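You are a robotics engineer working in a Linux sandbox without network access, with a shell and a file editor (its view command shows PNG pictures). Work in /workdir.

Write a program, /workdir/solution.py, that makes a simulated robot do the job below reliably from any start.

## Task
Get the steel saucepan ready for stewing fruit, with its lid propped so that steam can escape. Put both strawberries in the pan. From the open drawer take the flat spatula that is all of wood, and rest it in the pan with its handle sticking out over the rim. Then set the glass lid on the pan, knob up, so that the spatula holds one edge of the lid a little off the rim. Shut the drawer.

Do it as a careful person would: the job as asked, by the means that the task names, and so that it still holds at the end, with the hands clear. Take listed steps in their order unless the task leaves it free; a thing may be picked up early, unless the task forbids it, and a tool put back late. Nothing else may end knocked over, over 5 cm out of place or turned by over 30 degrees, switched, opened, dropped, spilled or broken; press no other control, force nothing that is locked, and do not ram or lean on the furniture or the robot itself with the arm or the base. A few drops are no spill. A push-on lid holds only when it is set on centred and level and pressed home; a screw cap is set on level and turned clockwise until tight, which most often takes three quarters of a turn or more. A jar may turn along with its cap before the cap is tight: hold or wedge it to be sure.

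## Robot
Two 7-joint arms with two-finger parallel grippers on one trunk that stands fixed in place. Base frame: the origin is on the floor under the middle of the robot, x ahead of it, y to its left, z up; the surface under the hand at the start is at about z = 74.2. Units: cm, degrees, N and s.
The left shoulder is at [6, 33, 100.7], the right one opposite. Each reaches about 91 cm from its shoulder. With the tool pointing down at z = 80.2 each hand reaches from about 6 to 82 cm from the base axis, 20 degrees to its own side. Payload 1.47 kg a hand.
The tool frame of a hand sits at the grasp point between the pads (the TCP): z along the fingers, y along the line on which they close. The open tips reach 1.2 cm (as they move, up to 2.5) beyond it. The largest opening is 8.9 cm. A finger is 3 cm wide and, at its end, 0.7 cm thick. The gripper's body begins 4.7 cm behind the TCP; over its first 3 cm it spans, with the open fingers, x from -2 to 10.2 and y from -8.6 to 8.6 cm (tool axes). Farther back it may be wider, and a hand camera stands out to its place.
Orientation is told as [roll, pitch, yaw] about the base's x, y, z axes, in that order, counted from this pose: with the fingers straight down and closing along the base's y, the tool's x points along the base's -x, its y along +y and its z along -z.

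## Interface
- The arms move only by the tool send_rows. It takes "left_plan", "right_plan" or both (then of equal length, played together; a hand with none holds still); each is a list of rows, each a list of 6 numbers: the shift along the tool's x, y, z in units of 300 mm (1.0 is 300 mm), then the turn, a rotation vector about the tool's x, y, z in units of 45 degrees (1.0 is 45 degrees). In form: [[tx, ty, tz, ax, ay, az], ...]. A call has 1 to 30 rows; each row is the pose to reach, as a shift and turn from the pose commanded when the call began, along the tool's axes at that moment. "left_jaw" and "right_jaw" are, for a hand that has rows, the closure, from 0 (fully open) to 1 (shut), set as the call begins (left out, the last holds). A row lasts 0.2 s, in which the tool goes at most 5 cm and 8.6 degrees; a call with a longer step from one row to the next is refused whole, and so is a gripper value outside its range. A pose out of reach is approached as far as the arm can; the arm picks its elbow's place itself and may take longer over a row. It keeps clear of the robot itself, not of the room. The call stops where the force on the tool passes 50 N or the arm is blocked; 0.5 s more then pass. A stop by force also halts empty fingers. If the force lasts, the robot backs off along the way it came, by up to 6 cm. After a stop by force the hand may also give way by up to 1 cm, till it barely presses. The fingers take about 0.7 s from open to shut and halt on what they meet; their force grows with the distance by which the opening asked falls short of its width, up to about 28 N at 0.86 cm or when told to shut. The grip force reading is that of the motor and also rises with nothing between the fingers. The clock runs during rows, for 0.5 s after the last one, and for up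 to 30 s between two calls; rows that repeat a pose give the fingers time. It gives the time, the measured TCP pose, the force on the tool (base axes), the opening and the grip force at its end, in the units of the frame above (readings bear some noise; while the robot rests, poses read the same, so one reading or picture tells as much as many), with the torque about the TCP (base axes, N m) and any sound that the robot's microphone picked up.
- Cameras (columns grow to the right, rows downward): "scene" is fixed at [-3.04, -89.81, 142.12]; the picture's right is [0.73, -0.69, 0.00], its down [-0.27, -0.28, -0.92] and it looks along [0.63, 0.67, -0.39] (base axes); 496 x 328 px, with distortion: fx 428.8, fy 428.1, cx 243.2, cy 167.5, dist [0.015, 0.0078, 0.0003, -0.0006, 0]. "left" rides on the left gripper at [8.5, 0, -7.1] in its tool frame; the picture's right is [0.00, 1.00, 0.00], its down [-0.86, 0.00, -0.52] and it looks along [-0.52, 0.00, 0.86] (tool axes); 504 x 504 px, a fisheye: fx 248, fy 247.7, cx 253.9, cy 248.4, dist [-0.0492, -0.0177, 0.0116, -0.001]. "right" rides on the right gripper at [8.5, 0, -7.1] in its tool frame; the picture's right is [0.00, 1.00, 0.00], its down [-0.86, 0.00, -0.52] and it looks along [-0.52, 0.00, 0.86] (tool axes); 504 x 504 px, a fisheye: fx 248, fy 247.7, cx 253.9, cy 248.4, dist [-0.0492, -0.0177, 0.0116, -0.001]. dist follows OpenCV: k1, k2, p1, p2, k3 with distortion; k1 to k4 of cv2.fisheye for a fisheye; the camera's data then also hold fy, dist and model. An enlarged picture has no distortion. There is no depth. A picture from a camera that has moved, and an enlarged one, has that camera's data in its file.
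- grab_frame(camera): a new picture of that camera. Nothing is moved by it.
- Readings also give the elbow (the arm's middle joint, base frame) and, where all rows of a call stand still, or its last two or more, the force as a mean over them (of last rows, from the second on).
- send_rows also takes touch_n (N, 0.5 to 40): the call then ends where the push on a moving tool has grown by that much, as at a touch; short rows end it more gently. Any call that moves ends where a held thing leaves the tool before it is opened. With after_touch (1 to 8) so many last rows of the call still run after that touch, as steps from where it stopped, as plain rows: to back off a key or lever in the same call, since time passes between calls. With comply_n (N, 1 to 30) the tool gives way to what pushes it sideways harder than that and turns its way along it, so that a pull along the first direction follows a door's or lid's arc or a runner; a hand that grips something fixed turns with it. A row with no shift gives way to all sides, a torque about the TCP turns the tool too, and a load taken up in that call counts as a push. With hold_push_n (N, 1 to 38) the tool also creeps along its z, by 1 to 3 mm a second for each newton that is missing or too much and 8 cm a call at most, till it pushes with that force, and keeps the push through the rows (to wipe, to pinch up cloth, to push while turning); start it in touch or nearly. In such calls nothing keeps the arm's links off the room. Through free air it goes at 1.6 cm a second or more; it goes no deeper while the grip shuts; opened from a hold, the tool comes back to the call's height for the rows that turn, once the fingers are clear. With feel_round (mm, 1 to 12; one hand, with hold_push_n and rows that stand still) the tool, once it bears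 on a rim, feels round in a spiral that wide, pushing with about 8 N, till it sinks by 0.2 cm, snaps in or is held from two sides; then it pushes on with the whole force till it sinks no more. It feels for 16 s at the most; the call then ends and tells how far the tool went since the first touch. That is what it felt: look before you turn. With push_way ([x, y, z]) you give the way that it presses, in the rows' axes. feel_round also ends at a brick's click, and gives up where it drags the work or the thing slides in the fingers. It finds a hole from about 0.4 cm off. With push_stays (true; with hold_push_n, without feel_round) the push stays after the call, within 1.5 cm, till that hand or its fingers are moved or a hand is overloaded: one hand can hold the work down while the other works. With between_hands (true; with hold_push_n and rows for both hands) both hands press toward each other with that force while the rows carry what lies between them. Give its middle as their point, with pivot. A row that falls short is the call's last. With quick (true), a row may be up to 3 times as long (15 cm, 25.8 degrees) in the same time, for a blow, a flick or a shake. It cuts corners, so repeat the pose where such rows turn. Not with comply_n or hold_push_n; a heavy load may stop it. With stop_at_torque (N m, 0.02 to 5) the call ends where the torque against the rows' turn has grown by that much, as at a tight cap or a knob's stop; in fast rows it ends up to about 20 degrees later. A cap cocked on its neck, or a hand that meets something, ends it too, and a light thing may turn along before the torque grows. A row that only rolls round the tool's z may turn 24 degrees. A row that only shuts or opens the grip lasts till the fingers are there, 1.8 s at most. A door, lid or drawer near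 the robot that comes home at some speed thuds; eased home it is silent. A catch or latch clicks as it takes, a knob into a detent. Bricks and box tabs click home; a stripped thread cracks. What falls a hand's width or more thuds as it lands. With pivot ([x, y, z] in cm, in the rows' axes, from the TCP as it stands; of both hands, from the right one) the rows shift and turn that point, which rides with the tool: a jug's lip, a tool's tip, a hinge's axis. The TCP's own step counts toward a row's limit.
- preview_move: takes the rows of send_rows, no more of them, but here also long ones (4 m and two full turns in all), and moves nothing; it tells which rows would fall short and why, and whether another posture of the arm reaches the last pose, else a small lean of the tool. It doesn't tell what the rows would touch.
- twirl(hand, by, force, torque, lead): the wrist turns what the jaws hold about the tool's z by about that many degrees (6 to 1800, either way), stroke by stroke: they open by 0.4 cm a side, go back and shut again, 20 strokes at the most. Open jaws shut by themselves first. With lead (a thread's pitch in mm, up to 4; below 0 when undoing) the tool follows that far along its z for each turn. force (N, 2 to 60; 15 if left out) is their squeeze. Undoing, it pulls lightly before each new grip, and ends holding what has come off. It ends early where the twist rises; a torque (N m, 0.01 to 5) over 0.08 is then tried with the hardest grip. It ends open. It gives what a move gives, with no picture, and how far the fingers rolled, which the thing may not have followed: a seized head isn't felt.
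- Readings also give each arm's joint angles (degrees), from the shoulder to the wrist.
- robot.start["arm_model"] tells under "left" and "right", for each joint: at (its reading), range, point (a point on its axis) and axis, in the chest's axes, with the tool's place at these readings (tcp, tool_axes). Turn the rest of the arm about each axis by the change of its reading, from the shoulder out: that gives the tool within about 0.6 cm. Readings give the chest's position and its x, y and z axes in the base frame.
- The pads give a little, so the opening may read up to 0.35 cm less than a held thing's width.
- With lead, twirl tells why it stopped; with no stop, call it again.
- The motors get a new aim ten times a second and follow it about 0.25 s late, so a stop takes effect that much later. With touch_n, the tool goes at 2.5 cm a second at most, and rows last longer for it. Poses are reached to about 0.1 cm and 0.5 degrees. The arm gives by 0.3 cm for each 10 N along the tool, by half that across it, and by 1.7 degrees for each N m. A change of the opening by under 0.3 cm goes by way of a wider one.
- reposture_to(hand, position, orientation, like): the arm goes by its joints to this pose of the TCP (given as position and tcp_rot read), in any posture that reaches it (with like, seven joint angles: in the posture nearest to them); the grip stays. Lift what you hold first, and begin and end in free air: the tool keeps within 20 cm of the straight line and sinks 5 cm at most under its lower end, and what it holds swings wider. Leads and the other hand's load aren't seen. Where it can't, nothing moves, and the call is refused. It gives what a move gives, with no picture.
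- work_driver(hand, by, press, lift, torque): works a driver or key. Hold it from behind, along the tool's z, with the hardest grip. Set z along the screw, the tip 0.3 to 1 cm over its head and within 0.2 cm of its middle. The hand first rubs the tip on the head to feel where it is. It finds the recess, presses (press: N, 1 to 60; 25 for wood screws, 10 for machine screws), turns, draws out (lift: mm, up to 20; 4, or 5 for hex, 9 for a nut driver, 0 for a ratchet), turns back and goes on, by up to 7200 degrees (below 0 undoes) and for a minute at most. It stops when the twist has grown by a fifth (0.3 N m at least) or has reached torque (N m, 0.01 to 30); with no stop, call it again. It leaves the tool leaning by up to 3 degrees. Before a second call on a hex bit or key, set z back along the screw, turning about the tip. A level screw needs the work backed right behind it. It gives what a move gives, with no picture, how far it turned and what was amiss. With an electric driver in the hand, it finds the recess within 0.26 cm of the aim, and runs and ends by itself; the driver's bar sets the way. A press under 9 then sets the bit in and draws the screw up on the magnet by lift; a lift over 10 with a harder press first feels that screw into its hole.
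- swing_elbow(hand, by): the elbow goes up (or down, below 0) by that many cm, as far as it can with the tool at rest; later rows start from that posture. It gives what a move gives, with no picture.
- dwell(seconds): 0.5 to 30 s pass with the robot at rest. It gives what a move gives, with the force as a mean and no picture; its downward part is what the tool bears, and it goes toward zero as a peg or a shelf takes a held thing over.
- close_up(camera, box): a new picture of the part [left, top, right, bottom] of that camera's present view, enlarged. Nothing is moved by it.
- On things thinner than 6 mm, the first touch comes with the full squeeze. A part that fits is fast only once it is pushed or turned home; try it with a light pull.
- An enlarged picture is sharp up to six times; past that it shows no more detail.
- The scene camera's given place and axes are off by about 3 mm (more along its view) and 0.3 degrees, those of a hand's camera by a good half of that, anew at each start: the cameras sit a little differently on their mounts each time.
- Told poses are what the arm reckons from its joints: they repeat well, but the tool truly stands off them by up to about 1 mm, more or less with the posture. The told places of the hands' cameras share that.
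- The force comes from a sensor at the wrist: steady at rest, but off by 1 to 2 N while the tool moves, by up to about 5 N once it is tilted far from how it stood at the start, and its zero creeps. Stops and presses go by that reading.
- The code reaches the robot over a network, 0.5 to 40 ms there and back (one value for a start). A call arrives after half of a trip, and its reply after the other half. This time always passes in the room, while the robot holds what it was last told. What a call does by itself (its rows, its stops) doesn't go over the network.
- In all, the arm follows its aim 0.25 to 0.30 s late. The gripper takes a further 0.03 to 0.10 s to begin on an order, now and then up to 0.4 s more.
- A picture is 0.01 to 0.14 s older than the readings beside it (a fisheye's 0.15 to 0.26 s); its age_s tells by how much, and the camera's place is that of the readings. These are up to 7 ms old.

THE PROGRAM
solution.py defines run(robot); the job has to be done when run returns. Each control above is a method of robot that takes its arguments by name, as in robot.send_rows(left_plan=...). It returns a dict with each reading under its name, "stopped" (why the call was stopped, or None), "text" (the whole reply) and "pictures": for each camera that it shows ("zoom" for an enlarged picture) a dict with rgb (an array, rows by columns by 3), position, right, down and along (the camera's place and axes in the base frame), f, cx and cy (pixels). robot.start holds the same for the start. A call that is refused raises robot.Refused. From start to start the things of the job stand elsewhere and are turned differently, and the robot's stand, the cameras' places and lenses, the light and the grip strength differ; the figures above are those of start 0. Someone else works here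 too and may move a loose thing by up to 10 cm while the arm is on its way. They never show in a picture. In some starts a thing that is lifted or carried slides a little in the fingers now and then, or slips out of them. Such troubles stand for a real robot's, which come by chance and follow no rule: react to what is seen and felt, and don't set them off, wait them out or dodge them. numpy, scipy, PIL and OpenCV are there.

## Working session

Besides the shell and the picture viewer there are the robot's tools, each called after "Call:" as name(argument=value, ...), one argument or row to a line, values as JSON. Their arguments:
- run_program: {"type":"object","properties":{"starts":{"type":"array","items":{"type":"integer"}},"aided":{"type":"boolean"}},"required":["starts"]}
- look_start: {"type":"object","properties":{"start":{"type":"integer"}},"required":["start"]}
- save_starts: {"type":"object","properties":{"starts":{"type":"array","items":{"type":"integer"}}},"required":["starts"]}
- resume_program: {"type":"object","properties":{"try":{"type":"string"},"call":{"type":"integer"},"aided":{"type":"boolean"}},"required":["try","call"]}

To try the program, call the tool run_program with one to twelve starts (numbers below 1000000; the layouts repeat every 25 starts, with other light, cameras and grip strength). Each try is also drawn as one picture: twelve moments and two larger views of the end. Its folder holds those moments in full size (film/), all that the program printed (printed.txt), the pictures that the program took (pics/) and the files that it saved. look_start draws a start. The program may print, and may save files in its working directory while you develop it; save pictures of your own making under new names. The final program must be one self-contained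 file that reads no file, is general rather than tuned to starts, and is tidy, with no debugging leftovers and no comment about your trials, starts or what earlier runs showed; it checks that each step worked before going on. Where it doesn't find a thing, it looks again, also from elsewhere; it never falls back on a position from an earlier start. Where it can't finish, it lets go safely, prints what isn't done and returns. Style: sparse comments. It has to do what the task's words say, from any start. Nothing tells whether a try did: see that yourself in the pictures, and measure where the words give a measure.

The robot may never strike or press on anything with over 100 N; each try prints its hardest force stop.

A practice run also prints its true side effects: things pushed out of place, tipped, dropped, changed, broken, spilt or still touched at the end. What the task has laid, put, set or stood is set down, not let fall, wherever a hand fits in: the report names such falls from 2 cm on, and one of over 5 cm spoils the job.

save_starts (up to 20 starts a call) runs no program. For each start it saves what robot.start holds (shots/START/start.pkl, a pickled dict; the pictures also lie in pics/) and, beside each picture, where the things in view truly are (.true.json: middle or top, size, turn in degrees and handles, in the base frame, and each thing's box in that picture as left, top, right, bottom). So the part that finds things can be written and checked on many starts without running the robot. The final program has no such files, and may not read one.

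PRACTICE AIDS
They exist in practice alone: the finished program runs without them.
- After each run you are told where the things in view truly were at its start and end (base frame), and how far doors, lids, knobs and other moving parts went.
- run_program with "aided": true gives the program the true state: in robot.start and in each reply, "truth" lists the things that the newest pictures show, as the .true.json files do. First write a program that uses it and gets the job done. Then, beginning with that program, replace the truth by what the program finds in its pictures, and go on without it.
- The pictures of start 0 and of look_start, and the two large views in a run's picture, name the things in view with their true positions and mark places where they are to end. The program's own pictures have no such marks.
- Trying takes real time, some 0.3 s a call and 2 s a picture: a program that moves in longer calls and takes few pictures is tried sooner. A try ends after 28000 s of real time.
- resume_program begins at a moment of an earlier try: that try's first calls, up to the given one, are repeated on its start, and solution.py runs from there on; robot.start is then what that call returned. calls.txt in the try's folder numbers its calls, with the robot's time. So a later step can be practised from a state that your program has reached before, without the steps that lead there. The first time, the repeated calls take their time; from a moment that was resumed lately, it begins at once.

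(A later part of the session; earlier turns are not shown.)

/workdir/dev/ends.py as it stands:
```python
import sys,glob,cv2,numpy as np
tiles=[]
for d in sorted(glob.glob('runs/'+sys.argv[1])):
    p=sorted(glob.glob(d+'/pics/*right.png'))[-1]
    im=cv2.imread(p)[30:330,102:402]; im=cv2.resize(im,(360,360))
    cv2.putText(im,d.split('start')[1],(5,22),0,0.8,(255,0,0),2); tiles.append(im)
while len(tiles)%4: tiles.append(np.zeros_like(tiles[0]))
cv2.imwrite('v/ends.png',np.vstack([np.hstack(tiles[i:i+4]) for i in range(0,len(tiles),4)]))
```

View /workdir/v/b309.png

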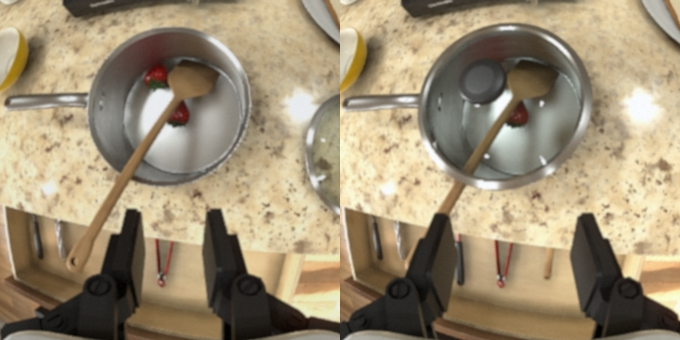

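Call:
run_program(
  starts=[312,313,314,315,316,317,318,319,320,321,322,323],
)

```text
start 312: the program ran to its end; ended at 337 s after 241 calls; force stops 0; side effects: none; picture: runs/057_start312/film.png
truly, at the start (base frame, cm): strawberry middle [75.0, 36.9, 92.6], turned 27.0 degrees; saucepan middle [71.4, 9.1, 95.9], turned -92.0 degrees; strawberry middle [76.7, 30.4, 92.3], turned 10.0 degrees; wooden spatula middle [68.6, -14.4, 74.8], turned 0.0 degrees; centre top drawer middle [55.7, 14.3, 76.5], slid to 30.0 (shut 0.0, open 46.0); saucepan lid middle [71.9, -28.1, 93.9], turned -92.0 degrees
truly, at the end (base frame, cm): strawberry middle [69.1, 17.8, 92.6], turned 6.0 degrees; saucepan middle [71.4, 9.1, 95.9], turned -92.0 degrees; strawberry middle [72.4, 16.5, 92.8], turned 34.0 degrees; wooden spatula middle [68.0, 13.7, 99.0], turned 40.0 degrees; centre top drawer middle [85.7, 14.3, 76.5], slid to -0.0 (shut 0.0, open 46.0); saucepan lid middle [72.2, 17.4, 103.3], turned -59.0 degrees
truly, parts that move: centre top drawer slides from 0 (shut) to 460 (open) mm: 300 at the start, -0 to 300 on the way, -0 at the end; kitchen scale tare button slides from 0 (shut) to 2 (open) mm: -0 at the start, -0 to -0 on the way, -0 at the end; blender speed dial turns from 0 (shut) to 120 (open) degrees: 0 at the start, 0 to 0 on the way, 0 at the end; portable cooktop heat dial turns from 210 (shut) to 0 (open) degrees: 210 at the start, 210 to 210 on the way, 210 at the end; middle drawer slides from 0 (shut) to 460 (open) mm: 0 at the start, 0 to 0 on the way, 0 at the end; wide top drawer slides from 0 (shut) to 460 (open) mm: 0 at the start, 0 to 0 on the way, 0 at the end; toaster cancel button slides from 0 (shut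) to 2 (open) mm: -0 at the start, -0 to -0 on the way, -0 at the end
Done.

start 313: the program ran to its end; ended at 496 s after 368 calls; force stops 0; side effects: none; picture: runs/057_start313/film.png
truly, at the start (base frame, cm): strawberry middle [88.3, 9.3, 92.6], turned 127.0 degrees; saucepan middle [75.0, -12.6, 95.9], turned -165.0 degrees; strawberry middle [60.3, 43.9, 92.3], turned -82.0 degrees; wooden spatula middle [49.9, -30.3, 74.8], turned 5.0 degrees; centre top drawer middle [50.7, -0.7, 76.5], slid to 30.0 (shut 0.0, open 46.0); saucepan lid middle [68.0, -44.1, 93.9], turned -156.0 degrees
truly, at the end (base frame, cm): strawberry middle [84.6, -10.4, 92.7], turned -173.0 degrees; saucepan middle [75.0, -12.6, 95.9], turned -165.0 degrees; wooden spatula middle [78.4, -8.6, 99.0], turned -21.0 degrees; centre top drawer middle [80.7, -0.7, 76.5], slid to -0.0 (shut 0.0, open 46.0); saucepan lid middle [83.2, -10.3, 103.5], turned -129.0 degrees
truly, parts that move: centre top drawer slides from 0 (shut) to 460 (open) mm: 300 at the start, -0 to 300 on the way, -0 at the end; kitchen scale tare button slides from 0 (shut) to 2 (open) mm: -0 at the start, -0 to -0 on the way, -0 at the end; left top drawer slides from 0 (shut) to 460 (open) mm: 0 at the start, 0 to 0 on the way, 0 at the end; portable cooktop heat dial turns from 210 (shut) to 0 (open) degrees: 210 at the start, 210 to 210 on the way, 210 at the end; pepper mill head turns from 0 (shut) to 360 (open) degrees: 0 at the start, 0 to 0 on the way, 0 at the end; blender speed dial turns from 0 (shut) to 120 (open) degrees: 0 at the start, 0 to 0 on the way, 0 at the end; toaster cancel button slides from 0 (shut) to 2 (open) mm: -0 at the start, -0 to -0 on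 the way, -0 at the end; toaster browning dial turns from 0 (shut) to 250 (open) degrees: 100 at the start, 100 to 100 on the way, 100 at the end
Done.

start 314: the program ran to its end; ended at 298 s after 217 calls; force stops 0; side effects: none; picture: runs/057_start314/film.png
truly, at the start (base frame, cm): strawberry middle [78.3, 39.8, 92.6], turned -47.0 degrees; saucepan middle [72.5, -13.9, 95.9], turned -32.0 degrees; strawberry middle [76.3, 48.1, 92.3], turned -18.0 degrees; wooden spatula middle [50.6, -26.2, 74.8], turned -178.0 degrees; centre top drawer middle [50.7, -0.7, 76.5], slid to 30.0 (shut 0.0, open 46.0); saucepan lid middle [69.2, -52.7, 93.9], turned 3.0 degrees
truly, at the end (base frame, cm): strawberry middle [66.0, -14.0, 93.2], turned -81.0 degrees; saucepan middle [72.5, -13.9, 95.9], turned -32.0 degrees; strawberry middle [66.6, -10.4, 92.8], turned -66.0 degrees; wooden spatula middle [70.4, -8.0, 99.0], turned -160.0 degrees; centre top drawer middle [80.7, -0.7, 76.5], slid to -0.0 (shut 0.0, open 46.0); saucepan lid middle [65.5, -9.2, 103.5], turned 42.0 degrees
truly, parts that move: centre top drawer slides from 0 (shut) to 460 (open) mm: 300 at the start, -0 to 300 on the way, -0 at the end; kitchen scale tare button slides from 0 (shut) to 2 (open) mm: -0 at the start, -0 to -0 on the way, -0 at the end; left top drawer slides from 0 (shut) to 460 (open) mm: 0 at the start, 0 to 0 on the way, 0 at the end; blender speed dial turns from 0 (shut) to 120 (open) degrees: 0 at the start, 0 to 0 on the way, 0 at the end; portable cooktop heat dial turns from 210 (shut) to 0 (open) degrees: 210 at the start, 210 to 210 on the way, 210 at the end; dial turns from 0 (shut) to 355 (open) degrees: 0 at the start,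 0 to 0 on the way, 0 at the end; toaster browning dial turns from 0 (shut) to 250 (open) degrees: 100 at the start, 100 to 100 on the way, 100 at the end; wide top drawer slides from 0 (shut) to 460 (open) mm: 0 at the start, 0 to 0 on the way, 0 at the end
Done.

start 315: the program ran to its end; ended at 349 s after 249 calls; force stops 0; side effects: none; picture: runs/057_start315/film.png
truly, at the start (base frame, cm): strawberry middle [64.4, 59.8, 92.6], turned -118.0 degrees; saucepan middle [67.7, 21.1, 95.9], turned -79.0 degrees; strawberry middle [78.3, 47.3, 92.3], turned -152.0 degrees; wooden spatula middle [44.7, -21.3, 74.8], turned -174.0 degrees; centre top drawer middle [45.7, 9.3, 76.5], slid to 30.0 (shut 0.0, open 46.0); saucepan lid middle [68.5, -22.3, 93.9], turned -154.0 degrees
truly, at the end (base frame, cm): strawberry middle [65.1, 29.4, 92.6], turned 166.0 degrees; saucepan middle [67.8, 21.1, 95.9], turned -79.0 degrees; strawberry middle [68.7, 27.4, 92.8], turned 141.0 degrees; wooden spatula middle [62.9, 25.3, 99.0], turned 50.0 degrees; centre top drawer middle [75.7, 9.3, 76.5], slid to -0.0 (shut 0.0, open 46.0); saucepan lid middle [66.6, 29.4, 103.4], turned -118.0 degrees
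truly, parts that move: centre top drawer slides from 0 (shut) to 460 (open) mm: 300 at the start, -0 to 300 on the way, -0 at the end; kitchen scale tare button slides from 0 (shut) to 2 (open) mm: -0 at the start, -0 to -0 on the way, -0 at the end; left top drawer slides from 0 (shut) to 460 (open) mm: 0 at the start, 0 to 0 on the way, 0 at the end; blender speed dial turns from 0 (shut) to 120 (open) degrees: 0 at the start, 0 to 0 on the way, 0 at the end; portable cooktop heat dial turns from 210 (shut) to 0 (open) degrees: 210 at the start, 210 to 210 on the way, 210 at the end; dial turns from 0 (shut) to 355 (open) degrees: 0 at the start, 0 to 0 on the way, 0 at the end; wide top drawer slides from 0 (shut) to 460 (open) mm: 0 at the start, 0 to 0 on the way, 0 at the end; toaster browning dial turns from 0 (shut) to 250 (open) degrees: 100 at the start, 100 to 100 on the way, 100 at the end
Done.

start 316: the program ran to its end; ended at 447 s after 319 calls; force stops 0; side effects: none; picture: runs/057_start316/film.png
truly, at the start (base frame, cm): strawberry middle [70.9, 15.8, 92.6], turned 86.0 degrees; saucepan middle [80.8, -8.3, 95.9], turned -97.0 degrees; strawberry middle [74.2, 36.3, 92.3], turned 87.0 degrees; wooden spatula middle [59.8, -30.7, 74.8], turned -5.0 degrees; centre top drawer middle [50.7, -0.7, 76.5], slid to 30.0 (shut 0.0, open 46.0); saucepan lid middle [67.8, -47.8, 93.9], turned 95.0 degrees
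truly, at the end (base frame, cm): strawberry middle [85.5, -4.8, 92.7], turned 137.0 degrees; saucepan middle [80.8, -8.3, 95.9], turned -97.0 degrees; strawberry middle [81.2, 0.0, 92.8], turned -14.0 degrees; wooden spatula middle [76.8, -1.3, 99.0], turned 20.0 degrees; centre top drawer middle [80.7, -0.7, 76.5], slid to -0.0 (shut 0.0, open 46.0); saucepan lid middle [81.8, 0.3, 103.4], turned 132.0 degrees
truly, parts that move: centre top drawer slides from 0 (shut) to 460 (open) mm: 300 at the start, -0 to 300 on the way, -0 at the end; portable cooktop heat dial turns from 210 (shut) to 0 (open) degrees: 210 at the start, 210 to 210 on the way, 210 at the end; kitchen scale tare button slides from 0 (shut) to 2 (open) mm: -0 at the start, -0 to -0 on the way, -0 at the end; blender speed dial turns from 0 (shut) to 120 (open) degrees: 0 at the start, 0 to 0 on the way, 0 at the end; wide top drawer slides from 0 (shut) to 460 (open) mm: 0 at the start, 0 to 0 on the way, 0 at the end; toaster cancel button slides from 0 (shut) to 2 (open) mm: -0 at the start, -0 to -0 on the way, -0 at the end; toaster browning dial turns from 0 (shut) to 250 (open) degrees: 100 at the start, 100 to 100 on the way, 100 at the end
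rest_spatula: the right hand lost what it held
rest_spatula: no grip on the spatula
Done.

start 317: the program ran to its end; ended at 309 s after 229 calls; force stops 0; side effects: none; picture: runs/057_start317/film.png
truly, at the start (base frame, cm): strawberry middle [56.4, 12.3, 92.6], turned -171.0 degrees; saucepan middle [68.7, -10.7, 95.9], turned 23.0 degrees; strawberry middle [64.9, 43.0, 92.3], turned 34.0 degrees; wooden spatula middle [47.3, -24.1, 74.8], turned -10.0 degrees; centre top drawer middle [45.7, 4.3, 76.5], slid to 30.0 (shut 0.0, open 46.0); saucepan lid middle [70.5, -51.5, 93.9], turned 106.0 degrees
truly, at the end (base frame, cm): strawberry middle [63.1, -15.4, 92.6], turned 140.0 degrees; saucepan middle [68.7, -10.7, 95.9], turned 23.0 degrees; strawberry middle [61.4, -19.0, 92.8], turned -84.0 degrees; wooden spatula middle [57.7, -17.8, 99.0], turned 50.0 degrees; centre top drawer middle [75.7, 4.3, 76.5], slid to -0.0 (shut 0.0, open 46.0); saucepan lid middle [61.3, -13.6, 103.3], turned 141.0 degrees
truly, parts that move: centre top drawer slides from 0 (shut) to 460 (open) mm: 300 at the start, -0 to 300 on the way, -0 at the end; portable cooktop heat dial turns from 210 (shut) to 0 (open) degrees: 210 at the start, 210 to 210 on the way, 210 at the end; kitchen scale tare button slides from 0 (shut) to 2 (open) mm: -0 at the start, -0 to -0 on the way, -0 at the end; blender speed dial turns from 0 (shut) to 120 (open) degrees: 0 at the start, 0 to 0 on the way, 0 at the end; toaster browning dial turns from 0 (shut) to 250 (open) degrees: 100 at the start, 100 to 100 on the way, 100 at the end; toaster lever slides from 0 (shut) to 76 (open) mm: -0 at the start, -0 to -0 on the way, -0 at the end; wide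 top drawer slides from 0 (shut) to 460 (open) mm: 0 at the start, 0 to 0 on the way, 0 at the end
Done.

start 318: the program ran to its end; ended at 306 s after 232 calls; force stops 0; side effects: none; picture: runs/057_start318/film.png
truly, at the start (base frame, cm): strawberry middle [63.1, 18.0, 92.6], turned -86.0 degrees; saucepan middle [66.0, -9.4, 95.9], turned 63.0 degrees; strawberry middle [83.6, 49.5, 92.3], turned -124.0 degrees; wooden spatula middle [43.0, -13.4, 74.8], turned -11.0 degrees; centre top drawer middle [45.7, 14.3, 76.5], slid to 30.0 (shut 0.0, open 46.0); saucepan lid middle [74.3, -52.6, 93.9], turned -145.0 degrees
truly, at the end (base frame, cm): strawberry middle [65.1, -22.0, 92.6], turned -53.0 degrees; saucepan middle [66.0, -9.4, 95.9], turned 63.0 degrees; strawberry middle [63.5, -18.9, 92.8], turned 147.0 degrees; wooden spatula middle [57.4, -18.6, 99.0], turned 19.0 degrees; centre top drawer middle [75.7, 14.3, 76.5], slid to -0.0 (shut 0.0, open 46.0); saucepan lid middle [62.6, -16.7, 103.3], turned -113.0 degrees
truly, parts that move: centre top drawer slides from 0 (shut) to 460 (open) mm: 300 at the start, -0 to 300 on the way, -0 at the end; portable cooktop heat dial turns from 210 (shut) to 0 (open) degrees: 210 at the start, 210 to 210 on the way, 210 at the end; toaster cancel button slides from 0 (shut) to 2 (open) mm: -0 at the start, -0 to -0 on the way, -0 at the end; kitchen scale tare button slides from 0 (shut) to 2 (open) mm: -0 at the start, -0 to -0 on the way, -0 at the end; blender speed dial turns from 0 (shut) to 120 (open) degrees: 0 at the start, 0 to 0 on the way, 0 at the end; dial turns from 0 (shut) to 355 (open) degrees: 0 at the start, 0 to 0 on the way, 0 at the end; toaster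 browning dial turns from 0 (shut) to 250 (open) degrees: 100 at the start, 100 to 100 on the way, 100 at the end; wide top drawer slides from 0 (shut) to 460 (open) mm: 0 at the start, 0 to 0 on the way, 0 at the end
Done.

start 319: the program ran to its end; ended at 323 s after 243 calls; force stops 0; side effects: none; picture: runs/057_start319/film.png
truly, at the start (base frame, cm): strawberry middle [55.5, 39.5, 92.6], turned 104.0 degrees; saucepan middle [70.4, 2.8, 95.9], turned -88.0 degrees; strawberry middle [74.7, 45.8, 92.3], turned -65.0 degrees; wooden spatula middle [49.0, -12.0, 74.8], turned 0.0 degrees; centre top drawer middle [45.7, 14.3, 76.5], slid to 30.0 (shut 0.0, open 46.0); saucepan lid middle [67.3, -29.5, 93.9], turned 36.0 degrees
truly, at the end (base frame, cm): strawberry middle [70.6, 9.9, 92.6], turned 168.0 degrees; saucepan middle [70.3, 2.6, 95.9], turned -88.0 degrees; strawberry middle [73.8, 8.1, 92.8], turned -59.0 degrees; wooden spatula middle [65.6, 8.3, 99.0], turned 30.0 degrees; centre top drawer middle [75.7, 14.3, 76.5], slid to -0.0 (shut 0.0, open 46.0); saucepan lid middle [70.4, 11.1, 103.3], turned 67.0 degrees
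truly, parts that move: centre top drawer slides from 0 (shut) to 460 (open) mm: 300 at the start, -0 to 300 on the way, -0 at the end; kitchen scale tare button slides from 0 (shut) to 2 (open) mm: -0 at the start, -0 to -0 on the way, -0 at the end; portable cooktop heat dial turns from 210 (shut) to 0 (open) degrees: 210 at the start, 210 to 210 on the way, 210 at the end; blender speed dial turns from 0 (shut) to 120 (open) degrees: 0 at the start, 0 to 0 on the way, 0 at the end; dial turns from 0 (shut) to 355 (open) degrees: 0 at the start, 0 to 0 on the way, 0 at the end; wide top drawer slides from 0 (shut) to 460 (open) mm: 0 at the start, 0 to 0 on the way, 0 at the end; toaster browning dial turns from 0 (shut) to 250 (open) degrees: 100 at the start, 100 to 100 on the way, 100 at the end; toaster cancel button slides from 0 (shut) to 2 (open) mm: -0 at the start, -0 to -0 on the way, -0 at the end
Done.

start 320: the program ran to its end; ended at 325 s after 258 calls; force stops 0; side effects: none; picture: runs/057_start320/film.png
truly, at the start (base frame, cm): strawberry middle [70.3, 23.8, 92.6], turned -21.0 degrees; saucepan middle [63.0, -12.8, 95.9], turned -90.0 degrees; strawberry middle [60.5, 41.0, 92.3], turned 110.0 degrees; wooden spatula middle [44.0, -22.0, 74.8], turned 0.0 degrees; centre top drawer middle [40.7, 4.3, 76.5], slid to 30.0 (shut 0.0, open 46.0); saucepan lid middle [59.0, -45.9, 93.9], turned -125.0 degrees
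truly, at the end (base frame, cm): strawberry middle [64.1, -7.7, 92.6], turned -68.0 degrees; saucepan middle [63.0, -12.8, 95.9], turned -90.0 degrees; strawberry middle [62.6, -4.4, 92.8], turned 145.0 degrees; wooden spatula middle [58.7, -7.5, 99.1], turned 29.0 degrees; centre top drawer middle [70.7, 4.3, 76.5], slid to -0.0 (shut 0.0, open 46.0); saucepan lid middle [63.0, -4.8, 103.5], turned -83.0 degrees
truly, parts that move: centre top drawer slides from 0 (shut) to 460 (open) mm: 300 at the start, -0 to 300 on the way, -0 at the end; kitchen scale tare button slides from 0 (shut) to 2 (open) mm: -0 at the start, -0 to -0 on the way, -0 at the end; blender speed dial turns from 0 (shut) to 120 (open) degrees: 0 at the start, 0 to 0 on the way, 0 at the end; portable cooktop heat dial turns from 210 (shut) to 0 (open) degrees: 210 at the start, 210 to 210 on the way, 210 at the end; toaster browning dial turns from 0 (shut) to 250 (open) degrees: 100 at the start, 100 to 100 on the way, 100 at the end; wide top drawer slides from 0 (shut) to 460 (open) mm: 0 at the start, 0 to 0 on the way, 0 at the end
rest_spatula: the right hand lost what it held
Done.

start 321: the program ran to its end; ended at 538 s after 410 calls; force stops 0; side effects: none; picture: runs/057_start321/film.png
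truly, at the start (base frame, cm): strawberry middle [85.6, 41.3, 92.6], turned -162.0 degrees; saucepan middle [71.4, -13.0, 95.9], turned 175.0 degrees; strawberry middle [82.5, 17.3, 92.3], turned -50.0 degrees; wooden spatula middle [50.0, -37.3, 74.8], turned 4.0 degrees; centre top drawer middle [50.7, -10.7, 76.5], slid to 30.0 (shut 0.0, open 46.0); saucepan lid middle [69.1, -43.8, 93.9], turned 130.0 degrees
truly, at the end (base frame, cm): strawberry middle [85.3, -14.7, 93.2], turned 165.0 degrees; saucepan middle [71.4, -13.0, 95.9], turned 175.0 degrees; strawberry middle [81.1, -12.9, 92.8], turned 26.0 degrees; wooden spatula middle [76.1, -17.5, 99.1], turned 50.0 degrees; centre top drawer middle [80.7, -10.7, 76.5], slid to -0.0 (shut 0.0, open 46.0); saucepan lid middle [79.4, -13.7, 103.5], turned 152.0 degrees
truly, parts that move: centre top drawer slides from 0 (shut) to 460 (open) mm: 300 at the start, -0 to 300 on the way, -0 at the end; kitchen scale tare button slides from 0 (shut) to 2 (open) mm: -0 at the start, -0 to -0 on the way, -0 at the end; blender speed dial turns from 0 (shut) to 120 (open) degrees: 0 at the start, 0 to 0 on the way, 0 at the end; dial turns from 0 (shut) to 355 (open) degrees: 0 at the start, 0 to 0 on the way, 0 at the end; portable cooktop heat dial turns from 210 (shut) to 0 (open) degrees: 210 at the start, 210 to 210 on the way, 210 at the end; middle drawer slides from 0 (shut) to 460 (open) mm: 0 at the start, 0 to 0 on the way, 0 at the end; left top drawer slides from 0 (shut) to 460 (open) mm: 0 at the start, 0 to 0 on the way, 0 at the end; pepper mill head turns from 0 (shut) to 360 (open) degrees: 0 at the start, 0 to 0 on the way, 0 at the end
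rest_spatula: the right hand lost what it held
Done.

start 322: the program ran to its end; ended at 344 s after 255 calls; force stops 0; side effects: none; picture: runs/057_start322/film.png
truly, at the start (base frame, cm): strawberry middle [51.8, 28.6, 92.6], turned 49.0 degrees; saucepan middle [57.0, -1.1, 95.9], turned -102.0 degrees; strawberry middle [74.5, 47.0, 92.3], turned -67.0 degrees; wooden spatula middle [44.0, -17.0, 74.8], turned 0.0 degrees; centre top drawer middle [40.7, 9.3, 76.5], slid to 30.0 (shut 0.0, open 46.0); saucepan lid middle [63.0, -42.7, 93.9], turned 117.0 degrees
truly, at the end (base frame, cm): strawberry middle [57.8, 7.6, 93.1], turned -34.0 degrees; saucepan middle [57.0, -1.1, 95.9], turned -102.0 degrees; strawberry middle [60.9, 4.4, 92.8], turned -74.0 degrees; wooden spatula middle [54.8, 3.8, 99.0], turned 40.0 degrees; centre top drawer middle [70.7, 9.3, 76.5], slid to -0.0 (shut 0.0, open 46.0); saucepan lid middle [58.9, 7.2, 103.4], turned 163.0 degrees
truly, parts that move: centre top drawer slides from 0 (shut) to 460 (open) mm: 300 at the start, -0 to 300 on the way, -0 at the end; kitchen scale tare button slides from 0 (shut) to 2 (open) mm: -0 at the start, -0 to -0 on the way, -0 at the end; portable cooktop heat dial turns from 210 (shut) to 0 (open) degrees: 210 at the start, 210 to 210 on the way, 210 at the end; middle drawer slides from 0 (shut) to 460 (open) mm: 0 at the start, 0 to 0 on the way, 0 at the end; blender speed dial turns from 0 (shut) to 120 (open) degrees: 0 at the start, 0 to 0 on the way, 0 at the end; dial turns from 0 (shut) to 355 (open) degrees: 0 at the start, 0 to 0 on the way, 0 at the end; toaster cancel button slides from 0 (shut) to 2 (open) mm: -0 at the start, -0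 to -0 on the way, -0 at the end; toaster browning dial turns from 0 (shut) to 250 (open) degrees: 100 at the start, 100 to 100 on the way, 100 at the end
Done.

start 323: the program ran to its end; ended at 436 s after 315 calls; force stops 0; side effects: none; picture: runs/057_start323/film.png
truly, at the start (base frame, cm): strawberry middle [72.9, 41.9, 92.6], turned -24.0 degrees; saucepan middle [72.6, -2.8, 95.9], turned 87.0 degrees; strawberry middle [81.1, 48.9, 92.3], turned -57.0 degrees; wooden spatula middle [58.6, -34.6, 74.8], turned -173.0 degrees; centre top drawer middle [55.7, -5.7, 76.5], slid to 30.0 (shut 0.0, open 46.0); saucepan lid middle [80.6, -54.4, 93.9], turned -78.0 degrees
truly, at the end (base frame, cm): strawberry middle [75.4, -13.2, 92.6], turned -38.0 degrees; saucepan middle [72.6, -2.8, 95.9], turned 87.0 degrees; strawberry middle [68.8, -11.9, 92.8], turned 4.0 degrees; wooden spatula middle [69.7, -15.6, 99.0], turned 60.0 degrees; centre top drawer middle [85.7, -5.7, 76.5], slid to -0.0 (shut 0.0, open 46.0); saucepan lid middle [72.5, -11.0, 103.3], turned -44.0 degrees
truly, parts that move: centre top drawer slides from 0 (shut) to 460 (open) mm: 300 at the start, -0 to 300 on the way, -0 at the end; kitchen scale tare button slides from 0 (shut) to 2 (open) mm: -0 at the start, -0 to -0 on the way, -0 at the end; left top drawer slides from 0 (shut) to 460 (open) mm: 0 at the start, 0 to 0 on the way, 0 at the end; portable cooktop heat dial turns from 210 (shut) to 0 (open) degrees: 210 at the start, 210 to 210 on the way, 210 at the end; blender speed dial turns from 0 (shut) to 120 (open) degrees: 0 at the start, 0 to 0 on the way, 0 at the end; dial turns from 0 (shut) to 355 (open) degrees: 0 at the start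, 0 to 0 on the way, 0 at the end; toaster browning dial turns from 0 (shut) to 250 (open) degrees: 100 at the start, 100 to 100 on the way, 100 at the end; toaster lever slides from 0 (shut) to 76 (open) mm: -0 at the start, -0 to -0 on the way, -0 at the end
Done.
```

```bash
cd /workdir; python dev/ends.py '057*'; python - <<'E'
import glob,cv2,numpy as np
f=sorted(glob.glob('runs/057_start313/pics/*right*.png'))
cv2.imwrite('v/b313.png',np.hstack([cv2.imread(x)[60:400,80:420] for x in (f[-5],f[-1])]))
E
cmp solution.py dev/final_v3.py && echo same; sed -n '297,740p' solution.py
```

```text
same
# ---------------------------------------------------------------- sight

LIGHTER, MORE_RED_LIGHT = np.array([(0, 1, 0), (1, 0, 0)], float)
REDDER, YELLOWER, WARMER = np.array([(1, -1, 0), (0, 1, -1), (1, 0, -1)], float)
WOODIER = YELLOWER / 0.08
FAINT_EDGE = 0.25    # what a hidden edge counts for, so that hiding the blade is neither a gain nor a loss


class View:
    """A hand camera's picture as the logarithms of its colours, NaN where it shows nothing of use."""

    def __init__(self, picture, hand):
        self.place = np.array(picture["position"], float)
        self.axes = np.array([picture["right"], picture["down"], picture["along"]], float)
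        self.focal, self.centre = vec(picture["f"], picture["fy"]), vec(picture["cx"], picture["cy"])
        self.lens = np.append(picture["dist"][::-1], 1)
        self.colour = np.log(cv2.GaussianBlur(np.float32(picture["rgb"]), (0, 0), 0.8) + 8)

        flat = (vec(*np.indices(self.colour.shape[:2])[::-1]) - self.centre) / self.focal
        angles = np.linspace(0, 1.6, 200)
        angle = np.interp(norm(flat), self.bend(angles), angles)[..., None]
        self.rays = np.concatenate([unit(flat) * np.sin(angle), np.cos(angle)], axis=-1) @ self.axes

        hidden = np.uint8(norm(flat * self.focal) > 0.48 * len(flat))
        for part in hand:
            cv2.fillConvexPoly(hidden, cv2.convexHull(np.int32(self.project(part))), 1)
        self.colour[hidden > 0] = np.nan
        self.redness, self.yellowness = (np.nan_to_num(tint - np.nanmedian(tint))
                                         for tint in (self.colour @ REDDER, self.colour @ YELLOWER))

    def bend(self, angle):
        return angle * np.polyval(self.lens, angle ** 2)

    def project(self, points):
        local = (points - self.place) @ self.axes.T
        aside = np.hypot(local[..., 0], local[..., 1]) + 1e-9
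        scale = self.bend(np.minimum(np.arctan2(aside, local[..., 2]), 1.6)) / aside
        return local[..., :2] * scale[..., None] * self.focal + self.centre

    def meet(self, height, rays=None):
        """Where the rays, by default those of all pixels, pass through a height below the camera."""
        rays = self.rays if rays is None else rays
        return self.place + rays * min(height - self.place[2], 0) / np.minimum(rays[..., 2:], -1e-3)

    def sample(self, points):
        pixels = np.float32(self.project(points)).reshape(len(points), -1, 2)
        found = cv2.remap(self.colour, pixels, None, cv2.INTER_LINEAR, borderValue=(np.nan,) * 3)
        return found.reshape(points.shape)

    def without(self, mask):
        view = copy(self)
        view.colour = np.where(ndimage.binary_dilation(mask, iterations=3)[..., None], np.float32("nan"), self.colour)
        return view


class Outline:
    """A thing's look: pairs of points of which the first outdoes the second in some shade of colour."""

    def __init__(self, *groups):
        self.pairs = np.vstack([np.stack([more, less], axis=1) for more, less, _ in groups])
        self.shades = np.vstack([np.tile(shade, (len(more), 1)) for more, _, shade in groups])

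    def match(self, views, poses, least_seen=0.6, unseen=0.0):
        """From -1 to 1 for each pose, about 0 where the thing is not. Pairs short of least_seen score as unseen."""
        scores = []
        for first in range(0, len(poses), 500):
            points = apply(poses[first:first + 500], self.pairs.reshape(-1, 3))
            colours = [view.sample(points) for view in views]
            steps = np.hstack([dot(colour[:, ::2] - colour[:, 1::2], self.shades) for colour in colours])
            count = np.maximum(np.isfinite(steps).sum(axis=1), least_seen * len(self.pairs))
            scores.append(unseen + np.nansum(self.agreement(steps) - unseen, axis=1) / count)
        return np.concatenate(scores)

    @staticmethod
    def agreement(steps):
        return steps / (1 + abs(steps))

    def best(self, views, poses, least_seen=0.6, unseen=0.0):
        scores = self.match(views, poses, least_seen, unseen)
        return poses[scores.argmax()], scores.max()

    def refine(self, views, pose_from, spread, least_seen=0.6):
        """Best of the poses that pose_from makes of values around zero, by the cross-entropy method."""
        random = np.random.default_rng(0)
        mean, scatter = np.zeros(len(spread)), np.diag(np.square(spread))
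        for _ in range(4 + 2 * len(spread)):
            values = random.multivariate_normal(mean, scatter, 50 * len(spread))
            order = np.argsort(0.005 * norm(values / spread) - self.match(views, pose_from(*values.T), least_seen))
            best = values[order[:len(order) // 8]]
            mean, scatter = best.mean(axis=0), 0.2 * scatter + 0.8 * np.cov(best.T)
        return self.best(views, pose_from(*mean[:, None]), least_seen)


def step_across(points, toward, shade):
    return points + toward, points - toward, shade


def ring_step(radius, height, reach, shade, count=48):
    return ring(radius + reach, height, count), ring(radius - reach, height, count), shade


def level_grid(near, reach, step):
    steps = np.arange(-reach, reach + step / 2, step)
    return shift(vec(*grid(near[0] + steps, near[1] + steps), COUNTER_TOP))


def counter_grid(room, step):
    return shift(vec(*grid(room.edge + np.arange(3, 42, step), np.arange(-72, 72, step)), COUNTER_TOP))


def find_counter_edge(views):
    x, y = np.arange(35, 80, 0.1)[:, None], np.arange(-75, 76, 1.5)
    steps = []
    for view in views:
        over_it = x < view.place[0]
        skyline = vec(x + 0.45 * over_it, y, np.where(over_it, COUNTER_TOP, COUNTER_UNDERSIDE))
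        steps.append((view.sample(skyline + 0.3 * X) - view.sample(skyline - 0.3 * X)) @ LIGHTER / 0.15)
    steps = np.hstack(steps)
    scores = np.nansum(Outline.agreement(steps), axis=1) / np.maximum(np.isfinite(steps).sum(axis=1), 2 * len(y))
    return x[scores.argmax(), 0] if scores.max() > 0.25 else None


def find_drawer(views, edge):
    """x of the open drawer's front and y of that front's right end, or None."""
    x, y = np.arange(edge - 16, edge - 2, 1.0), np.arange(6, DRAWER_WIDTH - 5, 2.0)
    paler = (LIGHTER - REDDER) / 0.2
    walls = Outline(*[step_across(vec(x, middle + side * 0.6, DRAWER_WALL_TOP), -0.3 * side * Y, paler)
                      for middle in (3.5, DRAWER_WIDTH - 3.5) for side in (-1, 1)])
    board = Outline(step_across(vec(0, y, DRAWER_FRONT_TOP), 0.3 * X, REDDER / 0.1),
                    (vec(2.7, y, DRAWER_WALL_TOP), vec(1.0, y, DRAWER_FRONT_TOP), -REDDER / 0.1))
    at_end, walls_score = walls.best(views, shift(vec(0, np.arange(-70, -5, 0.1), 0)))
    corner, board_score = board.best(views, shift(vec(np.arange(edge - 45, edge - 15, 0.1), 0, 0)) @ at_end, 1.5)
    return tuple(corner[:2, 3]) if min(walls_score, board_score) > 0.15 else None


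def find_round_thing(views, spots, rough, fine):
    """Best upright pose at or near one of the spots, and how well the rough and the fine outline match there."""
    scores, found = rough.match(views, spots, min(1.5, 0.6 * len(views))), []
    for _ in range(3):
        spot, rough_score = spots[scores.argmax()], scores.max()
        if rough_score > -1:
            pose, score = fine.best(views, level_grid(place_of(spot), 1.2, 0.1))
            found.append((pose, rough_score, score))
            scores[norm(place_of(spots - spot)) < 6] = -1
    return max(found, key=lambda match: match[1] + 2 * match[2])


def find_pan(views, spots):
    """Middle of the pan's foot, at or near one of the spots, or None."""
    rim = RIM_TOP - COUNTER_TOP - 0.1
    rough = Outline(ring_step(PAN_OUTER, rim, 0.6, MORE_RED_LIGHT / 0.25, 24),
                    (ring(1.5, rim, 12), ring(7.6, rim, 12), LIGHTER / 0.2),
                    *[(ring(10, rim, 12), ring(radius, rim, 12), WARMER / 0.1) for radius in (3, 7)])
    fine = Outline(ring_step(PAN_OUTER - 0.12, rim, 0.25, (MORE_RED_LIGHT + WARMER) / 0.5, 72))
    pose, rough_score, score = find_round_thing(without_bright_colours(views), spots, rough, fine)
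    return place_of(pose) if rough_score + 3 * score > 0.85 else None


def pan_looks_the_same(before, now, pan):
    outside, inside = (pan + ring(PAN_OUTER + side * 0.5, RIM_TOP - COUNTER_TOP, 72) for side in (1, -1))
    a, b = (np.nan_to_num(Outline.agreement((view.sample(outside) - view.sample(inside)) / 0.3))
            for view in (before, now))
    return np.sum(a * b) > 0.55 * np.sqrt(np.sum(a * a) * np.sum(b * b))


def find_pan_handle(views, pan):
    along = np.arange(11.5, PAN_HANDLE_END - 0.5, 0.5)
    middle = vec(along, 0, np.interp(along, (10, PAN_HANDLE_END), (7.8, 9.2)))
    bar = Outline(*[(middle + side * 1.8 * Y, middle + side * 0.4 * Y, (WARMER + 0.3 * LIGHTER) / 0.2)
                    for side in (-1, 1)])
    pose, score = bar.best(views, shift(pan) @ turn(Z, np.arange(0, 360, 1.0)))
    return azimuth_of(pose[:3, 0]) if score > 0.3 else None


def knob_step(reach, count):
    return ring_step(KNOB_RADIUS, KNOB_HEIGHT, reach, MORE_RED_LIGHT / 0.6, count)


def lid_outline(reach, count):
    """The knob is dark, and the steel band is greyer than what lies outside it."""
    return Outline(knob_step(reach, 2 * count // 3),
                   ring_step(LID_RADIUS, LID_BAND_HEIGHT, reach, (WARMER + 0.6 * MORE_RED_LIGHT) / 0.35, count))


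def find_flat_lid(views, spots):
    """Pose of the lid where it lies knob up on the counter, at or near one of the spots, or None."""
    pose, rough_score, score = find_round_thing(views, spots, lid_outline(0.5, 24), lid_outline(0.16, 60))
    return pose if rough_score + 2 * score > 0.72 else None


def find_raised_lid(views, expected):
    """Pose of the lid, in whatever tilt, near where it is expected, or None. It takes two views."""
    knob, pose = shift(KNOB_HEIGHT * Z), expected

    def changed(x, y, z, roll, pitch):
        return pose @ knob @ shift(vec(x, y, z)) @ turn(X, roll) @ turn(Y, pitch) @ inverse(knob)

    for reach, spread in ((0.5, (0.7, 0.7, 0.5, 4, 4)), (0.25, (0.25, 0.25, 0.25, 2, 2))):
        pose, score = lid_outline(reach, 60).refine(views, changed, spread, 1.3)
    _, knob_score = Outline(knob_step(0.3, 32)).best(views, pose[None], 1.3)
    return pose if min(score, knob_score) > 0.19 else None


def find_stray_lid(views, near):
    """Pose of the lid however it has come to lie, as long as its knob shows, or None."""
    knob = shift(KNOB_HEIGHT * Z)
    spots = (level_grid(near, 18, 0.8)[:, None] @ shift(vec(0, 0, np.arange(-1, 13)))).reshape(-1, 4, 4)
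    azimuth, tilt = grid(np.arange(0, 360, 15), np.arange(2, 66, 5))
    tilts = knob @ turn(heading(azimuth), tilt) @ inverse(knob)
    likely = spots[np.argsort(-Outline(knob_step(0.6, 12)).match(views, spots, len(views)))[:120]]
    pose, _ = lid_outline(0.6, 24).best(views, (likely[:, None] @ tilts).reshape(-1, 4, 4), len(views))
    return find_raised_lid(views, pose)


def spatula_edge(along, side, reach):
    half = np.interp(along, *SPATULA_OUTLINE)
    return step_across(vec(along, side * half, 0), reach * unit(vec(np.gradient(half, along), -side, 0)), WOODIER)


def spatula_outline(reach, sides=(-1, 1)):
    along = np.concatenate([np.arange(0.7, 8, 0.7), np.arange(8.5, SPATULA_LENGTH, 1.0)])
    return Outline(*[spatula_edge(along, side, reach) for side in sides],
                   step_across(vec(0, np.linspace(-1.5, 1.5, 5), 0), 1.5 * reach * X, WOODIER),
                   step_across(vec(SPATULA_LENGTH, np.linspace(-0.3, 0.3, 5), 0), -1.5 * reach * X, WOODIER))


def without_bright_colours(views):
    return [view.without((view.redness > 0.45) | (view.yellowness > 0.65)) for view in views]


def on_surface(view, room, height):
    """The view cut down to the counter's top or the drawer's inside, whichever is at that height."""
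    top, sill, wall = (view.meet(z) for z in (COUNTER_TOP, COUNTER_UNDERSIDE, DRAWER_WALL_TOP))
    if height == COUNTER_TOP:
        return view.without(top[..., 0] < room.edge + 0.5)
    return view.without((np.maximum(top, sill)[..., 0] > room.edge) | (wall[..., 0] > room.edge + 4)
                        | (sill[..., 0] < room.front + FRONT_THICKNESS)
                        | (abs(wall[..., 1] - room.end - DRAWER_WIDTH / 2) > DRAWER_WIDTH / 2 - 4))


def wooden_lines(views, near, level):
    """Poses, with x along the line, of whatever looks like a wooden shaft."""
    cell = 0.3
    x, y = (middle + np.arange(-28, 28, cell) for middle in near[:2])
    layers = np.float32([view.sample(vec(x[:, None], y, level)) @ WOODIER for view in views])
    seen = np.maximum(np.isfinite(layers).sum(axis=0), 1)
    lines = [(0, 0, 0, 0)]
    for azimuth in np.arange(0, 180, 3.0):
        across = np.rint(heading(azimuth + 90)[:2] * 1.15 / cell).astype(int)
        ridge = layers - np.maximum(np.roll(layers, across, (1, 2)), np.roll(layers, -across, (1, 2)))
        stroke = np.zeros((41, 41))
        stroke[tuple(np.int32(20.5 + np.arange(-20, 21)[:, None] * heading(azimuth)[:2]).T)] = 1
        strength = cv2.filter2D(np.nansum(Outline.agreement(ridge), axis=0) / seen, -1, stroke / stroke.sum())
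        peaks = np.argwhere((strength == cv2.dilate(strength, np.ones((15, 15)))) & (strength > 0.15))
        lines += [(strength[i, j], x[i], y[j], azimuth) for i, j in peaks]
    _, x, y, azimuth = np.transpose(sorted(lines)[-40:])
    return shift(vec(x, y, level)) @ turn(Z, azimuth)


def spatulas_along(lines):
    flip, along = grid((0, 180), np.arange(9, 28, 0.75))
    return (lines[:, None] @ turn(Z, flip) @ shift(vec(-along, 0, 0))).reshape(-1, 4, 4)


def fit_spatula(views, pose, least_seen, freedoms=3):
    """Best pose near the given one and its score; three freedoms keep it in its own plane, five do not."""
    def changed(along, beside, angle, above=0.0, slope=0.0):
        return pose @ shift(vec(20 + along, beside, above)) @ turn(Z, angle) @ turn(Y, slope) @ shift(-20 * X)

    for reach, spread in ((0.5, (0.8, 0.3, 1.5, 0.6, 3)), (0.25, (0.3, 0.1, 0.5, 0.2, 1))):
        pose, _ = spatula_outline(reach).refine(views, changed, spread[:freedoms], least_seen)
    return spatula_outline(0.5).best(views, pose[None], least_seen)


def is_all_wood(views, pose):
    """False for a utensil with a wooden handle and a head of something else."""
    spine = apply(pose[None], vec(np.arange(1, SPATULA_LENGTH - 3, 0.5), 0, 0))
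    tint = np.hstack([view.sample(spine)[0] @ YELLOWER for view in views])
    tint = tint[np.isfinite(tint)]
    return len(tint) > 0 and np.median(tint) - np.percentile(tint, 4) < 0.5


def find_flat_spatula(views, room, near, height):
    """Pose of the spatula where it lies in the drawer or on the counter, or None."""
    views = [on_surface(view, room, height) for view in without_bright_colours(views)]
    guesses = spatulas_along(wooden_lines(views, near, height + SHAFT_RADIUS))
    guess, _ = spatula_outline(0.5).best(views, guesses, len(views), unseen=FAINT_EDGE)
    pose, _ = fit_spatula(views, guess, 0.5)
    score = spatula_outline(0.25).match(views, pose[None], 0.5)[0]
    return pose if score > 0.35 and is_all_wood(views, pose) else None


def find_stray_spatula(views, near, height):
    """Pose of the spatula however it has come to lie, up to a hand's length above that height, or None."""
    views, camera = without_bright_colours(views), views[0].place
    lines = wooden_lines(views[:1], near, height + 5)[:, None]
    level, swing = grid(height + np.arange(0.5, 15, 0.8), np.arange(-48, 49, 4))
    sight, flat = place_of(lines) - camera, lines[..., :3, 0]
    along = cos(swing)[:, None] * flat + sin(swing)[:, None] * unit(sight - dot(sight, flat)[..., None] * flat)
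    shafts = (shift(camera + sight * (level[:, None] - camera[2]) / sight[..., 2:]).reshape(-1, 4, 4)
              @ turn(Z, azimuth_of(along).ravel()) @ turn(Y, -np.degrees(np.arcsin(along[..., 2])).ravel()))
    edges = [Outline(spatula_edge(np.arange(10, 23, 2), side, 0.5)) for side in (-1, 1)]
    scores = np.min([edge.match(views, shafts @ shift(-16 * X), len(views)) for edge in edges], axis=0)
    guesses = spatulas_along(shafts[np.argsort(-scores)[:300]])
    scores = np.min([spatula_outline(0.5, [side]).match(views, guesses, len(views)) for side in (-1, 1)], axis=0)
    scores -= abs(ends_of(guesses)[..., 2].min(axis=1) - height - 5) > 7
    pose, score = fit_spatula(views, guesses[scores.argmax()], 0.8 * len(views), freedoms=5)
    return pose if score > 0.38 and is_all_wood(views, pose) else None


def find_spatula_again(view, room, expected, leeway):
    """Its pose close to the expected one, or None if it is gone or has been slid along its own length."""
    views = without_bright_colours([view])
    if lies_flat(expected):
        views = [on_surface(views[0], room, surface_under(expected))]
    pose, score = fit_spatula(views, expected, 0.25)
    along, beside, angle = grid(np.arange(-11, 11.1, 0.5), (-0.3, 0, 0.3), (-2, 0, 2))
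    slid = pose @ shift(vec(15 + along, beside, 0)) @ turn(Z, angle) @ shift(-15 * X)
    _, slid_score = spatula_outline(0.5).best(views, slid[abs(along) > 2], 0.5)
    return pose if score > max(0.42, slid_score) - leeway else None


def find_resting_spatula(views, pan):
    """Pose of the spatula with its blade in the pan and its shaft on the rim, or None."""
    views, outline = without_bright_colours(views), spatula_outline(0.45)
    guesses = vec(*grid(np.arange(0, 360, 3), (4, 6, 7.5), np.arange(-15, 16, 5), (0, 2.5)))
    guess = guesses[outline.match(views, resting_spatula(pan, *guesses.T)).argmax()]
    pose, score = outline.refine(views, lambda *change: resting_spatula(pan, *(guess[:, None] + change)),
                                 (2, 0.8, 3, 1))
    return pose if score > 0.3 else None


def slipped(grip, ahead, deeper, pitch, yaw=0.0):
    """The grip after the thing has slid and turned between the pads."""
    pads = shift(1.5 * Z)
    return grip @ pads @ inverse(pads @ shift(vec(ahead, 0, deeper)) @ turn(Y, pitch) @ turn(grip[2, :3], yaw))


def find_grip(views, outline, tool, grip):
    """The tool's pose in the frame of a held thing that may have slipped a little, and its score."""
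    before = outline.match(views, (tool @ inverse(grip))[None])[0]
    pose, score = outline.refine(views, lambda *slip: tool @ inverse(slipped(grip, *slip)), (1.0, 0.4, 6))
    return (inverse(pose) @ tool, score) if score > max(0.25, before + 0.08) else (grip, before)


def find_lid_grip(views, tool, grip):
    return find_grip(views, lid_outline(0.25, 60), tool, grip)[0]


def find_spatula_grip(views, tool, grip):
    """If the spatula is not about where it was gripped, it may have swung right round. None if it is not seen."""
    outline = spatula_outline(0.45)
    found, score = find_grip(views, outline, tool, grip)
    if score < 0.4:
        swung = slipped(grip, 0, 0, *grid(*2 * [np.arange(-45, 46, 1.5)]))
        pose, _ = outline.best(views, tool @ inverse(swung), len(views))
        found, score = max((found, score), find_grip(views, outline, tool, inverse(pose) @ tool), key=lambda f: f[1])
    return found if score > 0.3 else None


def find_berries(view, room):
    """Middle of each strawberry on the counter or in the pan, and the azimuth in which its tip points."""
    height = COUNTER_TOP + BERRY_RADIUS
    mirrored = 0.22 * (norm((view.meet(RIM_TOP) - room.pan)[..., :2]) < PAN_OUTER)
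    red = ndimage.binary_opening(view.redness > 0.5 + mirrored, iterations=2)
    red = ndimage.binary_fill_holes(ndimage.binary_dilation(red, iterations=8, mask=view.redness > 0.37 + mirrored))
    darkness = np.nanmedian(view.colour[..., 0]) - view.colour[..., 0] + np.clip(-2 * view.redness - 0.2, 0, 0.4)
    leaves = view.rays[ndimage.binary_closing(ndimage.binary_opening(red | (darkness > 0.8)), iterations=2) & ~red]
    labels, _ = ndimage.label(ndimage.binary_closing(red, iterations=3))
    found = []
    for label in np.flatnonzero(np.bincount(labels[labels > 0]) > 12):
        rays = view.rays[labels == label]
        distance = norm(view.meet(height, rays.mean(axis=0)) - view.place)
        spreads, axes = np.linalg.eigh(np.cov(rays.T * distance))
        lengthwise = (rays - rays.mean(axis=0)) @ axes[:, 2]
        touching_pair = spreads[2] > 1.25 ** 2
        for flesh in (rays[lengthwise < 0], rays[lengthwise >= 0]) if touching_pair else (rays,):
            area = len(flesh) * (distance / view.focal[0]) ** 2
            if not 2.5 < area < 15 or spreads[2] > 2.4 ** 2:
                continue
            ray = np.vstack([flesh, leaves[norm(leaves - flesh.mean(axis=0)) * distance < 2.2]]).mean(axis=0)
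            middle = view.meet(height, ray)
            tip = unit((norm(flesh - ray) * distance) ** 12 @ (flesh - ray))
            if room.edge < view.meet(COUNTER_TOP, ray)[0] and middle[0] < room.edge + 42:
                found.append((middle, azimuth_of(view.meet(height, ray + tip / distance) - middle)))
    return found


def find_all_berries(views, room):
    """The strawberries that most views agree on, each as the nearest view has it."""
    sightings = [(middle, view) for view in views for middle, _ in find_berries(view, room)]
    berries = []
    for middle, view in sorted(sightings, key=lambda sighting: norm(sighting[0] - sighting[1].place)):
        same = [berry for berry in berries if norm(berry[0] - middle) < 3 and view not in berry[1]]
        if same:
            min(same, key=lambda berry: norm(berry[0] - middle))[1].append(view)
        else:
            berries.append((middle, [view]))
    return [middle for middle, _ in sorted(berries, key=lambda berry: -len(berry[1]))[:BERRY_COUNT]]


class Clutter:
    """Map of the counter: it is bare where two views agree on its pattern."""

    CELL = 0.4

    def __init__(self, views, room):
        self.corner = vec(room.edge - 15, -90)
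        x, y = (start + np.arange(0, size, self.CELL) for start, size in zip(self.corner, (65, 180)))
        patterns = []
        for view in views:
            light = ndimage.gaussian_filter(view.sample(vec(x[:, None], y, COUNTER_TOP))[..., 2], 1.0, truncate=2)
            seen, light = np.isfinite(light) & (x[:, None] > room.edge + 1), np.nan_to_num(light)
            background = ndimage.gaussian_filter(light * seen, 3) / (ndimage.gaussian_filter(1.0 * seen, 3) + 1e-6)
            patterns.append(np.clip(light - background, -0.15, 0.15) * seen)
        around = partial(ndimage.gaussian_filter, sigma=1.6 / self.CELL)
        agreement = 0
        for a, other in combinations(patterns, 2):
            nudged = [np.roll(other, cells, (0, 1)) for cells in product(range(-2, 3), repeat=2)]
            for b in other, max(nudged, key=lambda b: np.sum((a * b)[x < room.edge + 25])):
                agreement = np.maximum(agreement, around(a * b) / np.sqrt(around(a * a) * around(b * b) + 1e-9))
        taken = ndimage.binary_opening((agreement < 0.55) & (x[:, None] > room.edge + 1), iterations=3)
        self.distance = ndimage.distance_transform_edt(~taken) * self.CELL

    def at(self, points):
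        cells = np.moveaxis((points[..., :2] - self.corner) / self.CELL, -1, 0)
        return ndimage.map_coordinates(self.distance, cells, order=0)


# ---------------------------------------------------------------- arms

class Load:
    """What a hand carries: its points in the tool frame, its width and the way back to where it lay."""

    def __init__(self, points, width, way_back):
        self.points, self.width, self.way_back = points, width, way_back


class Arm:
    def __init__(self, robot, name, room):
        self.robot, self.name, self.room = robot, name, room
        self.side = 1 if name == "left" else -1
        self.shoulder = np.add(robot.start["chest position"], robot.start["arm_model"][name]["point"][0])
        self.partner = self.load = self.load_left_at = None
```

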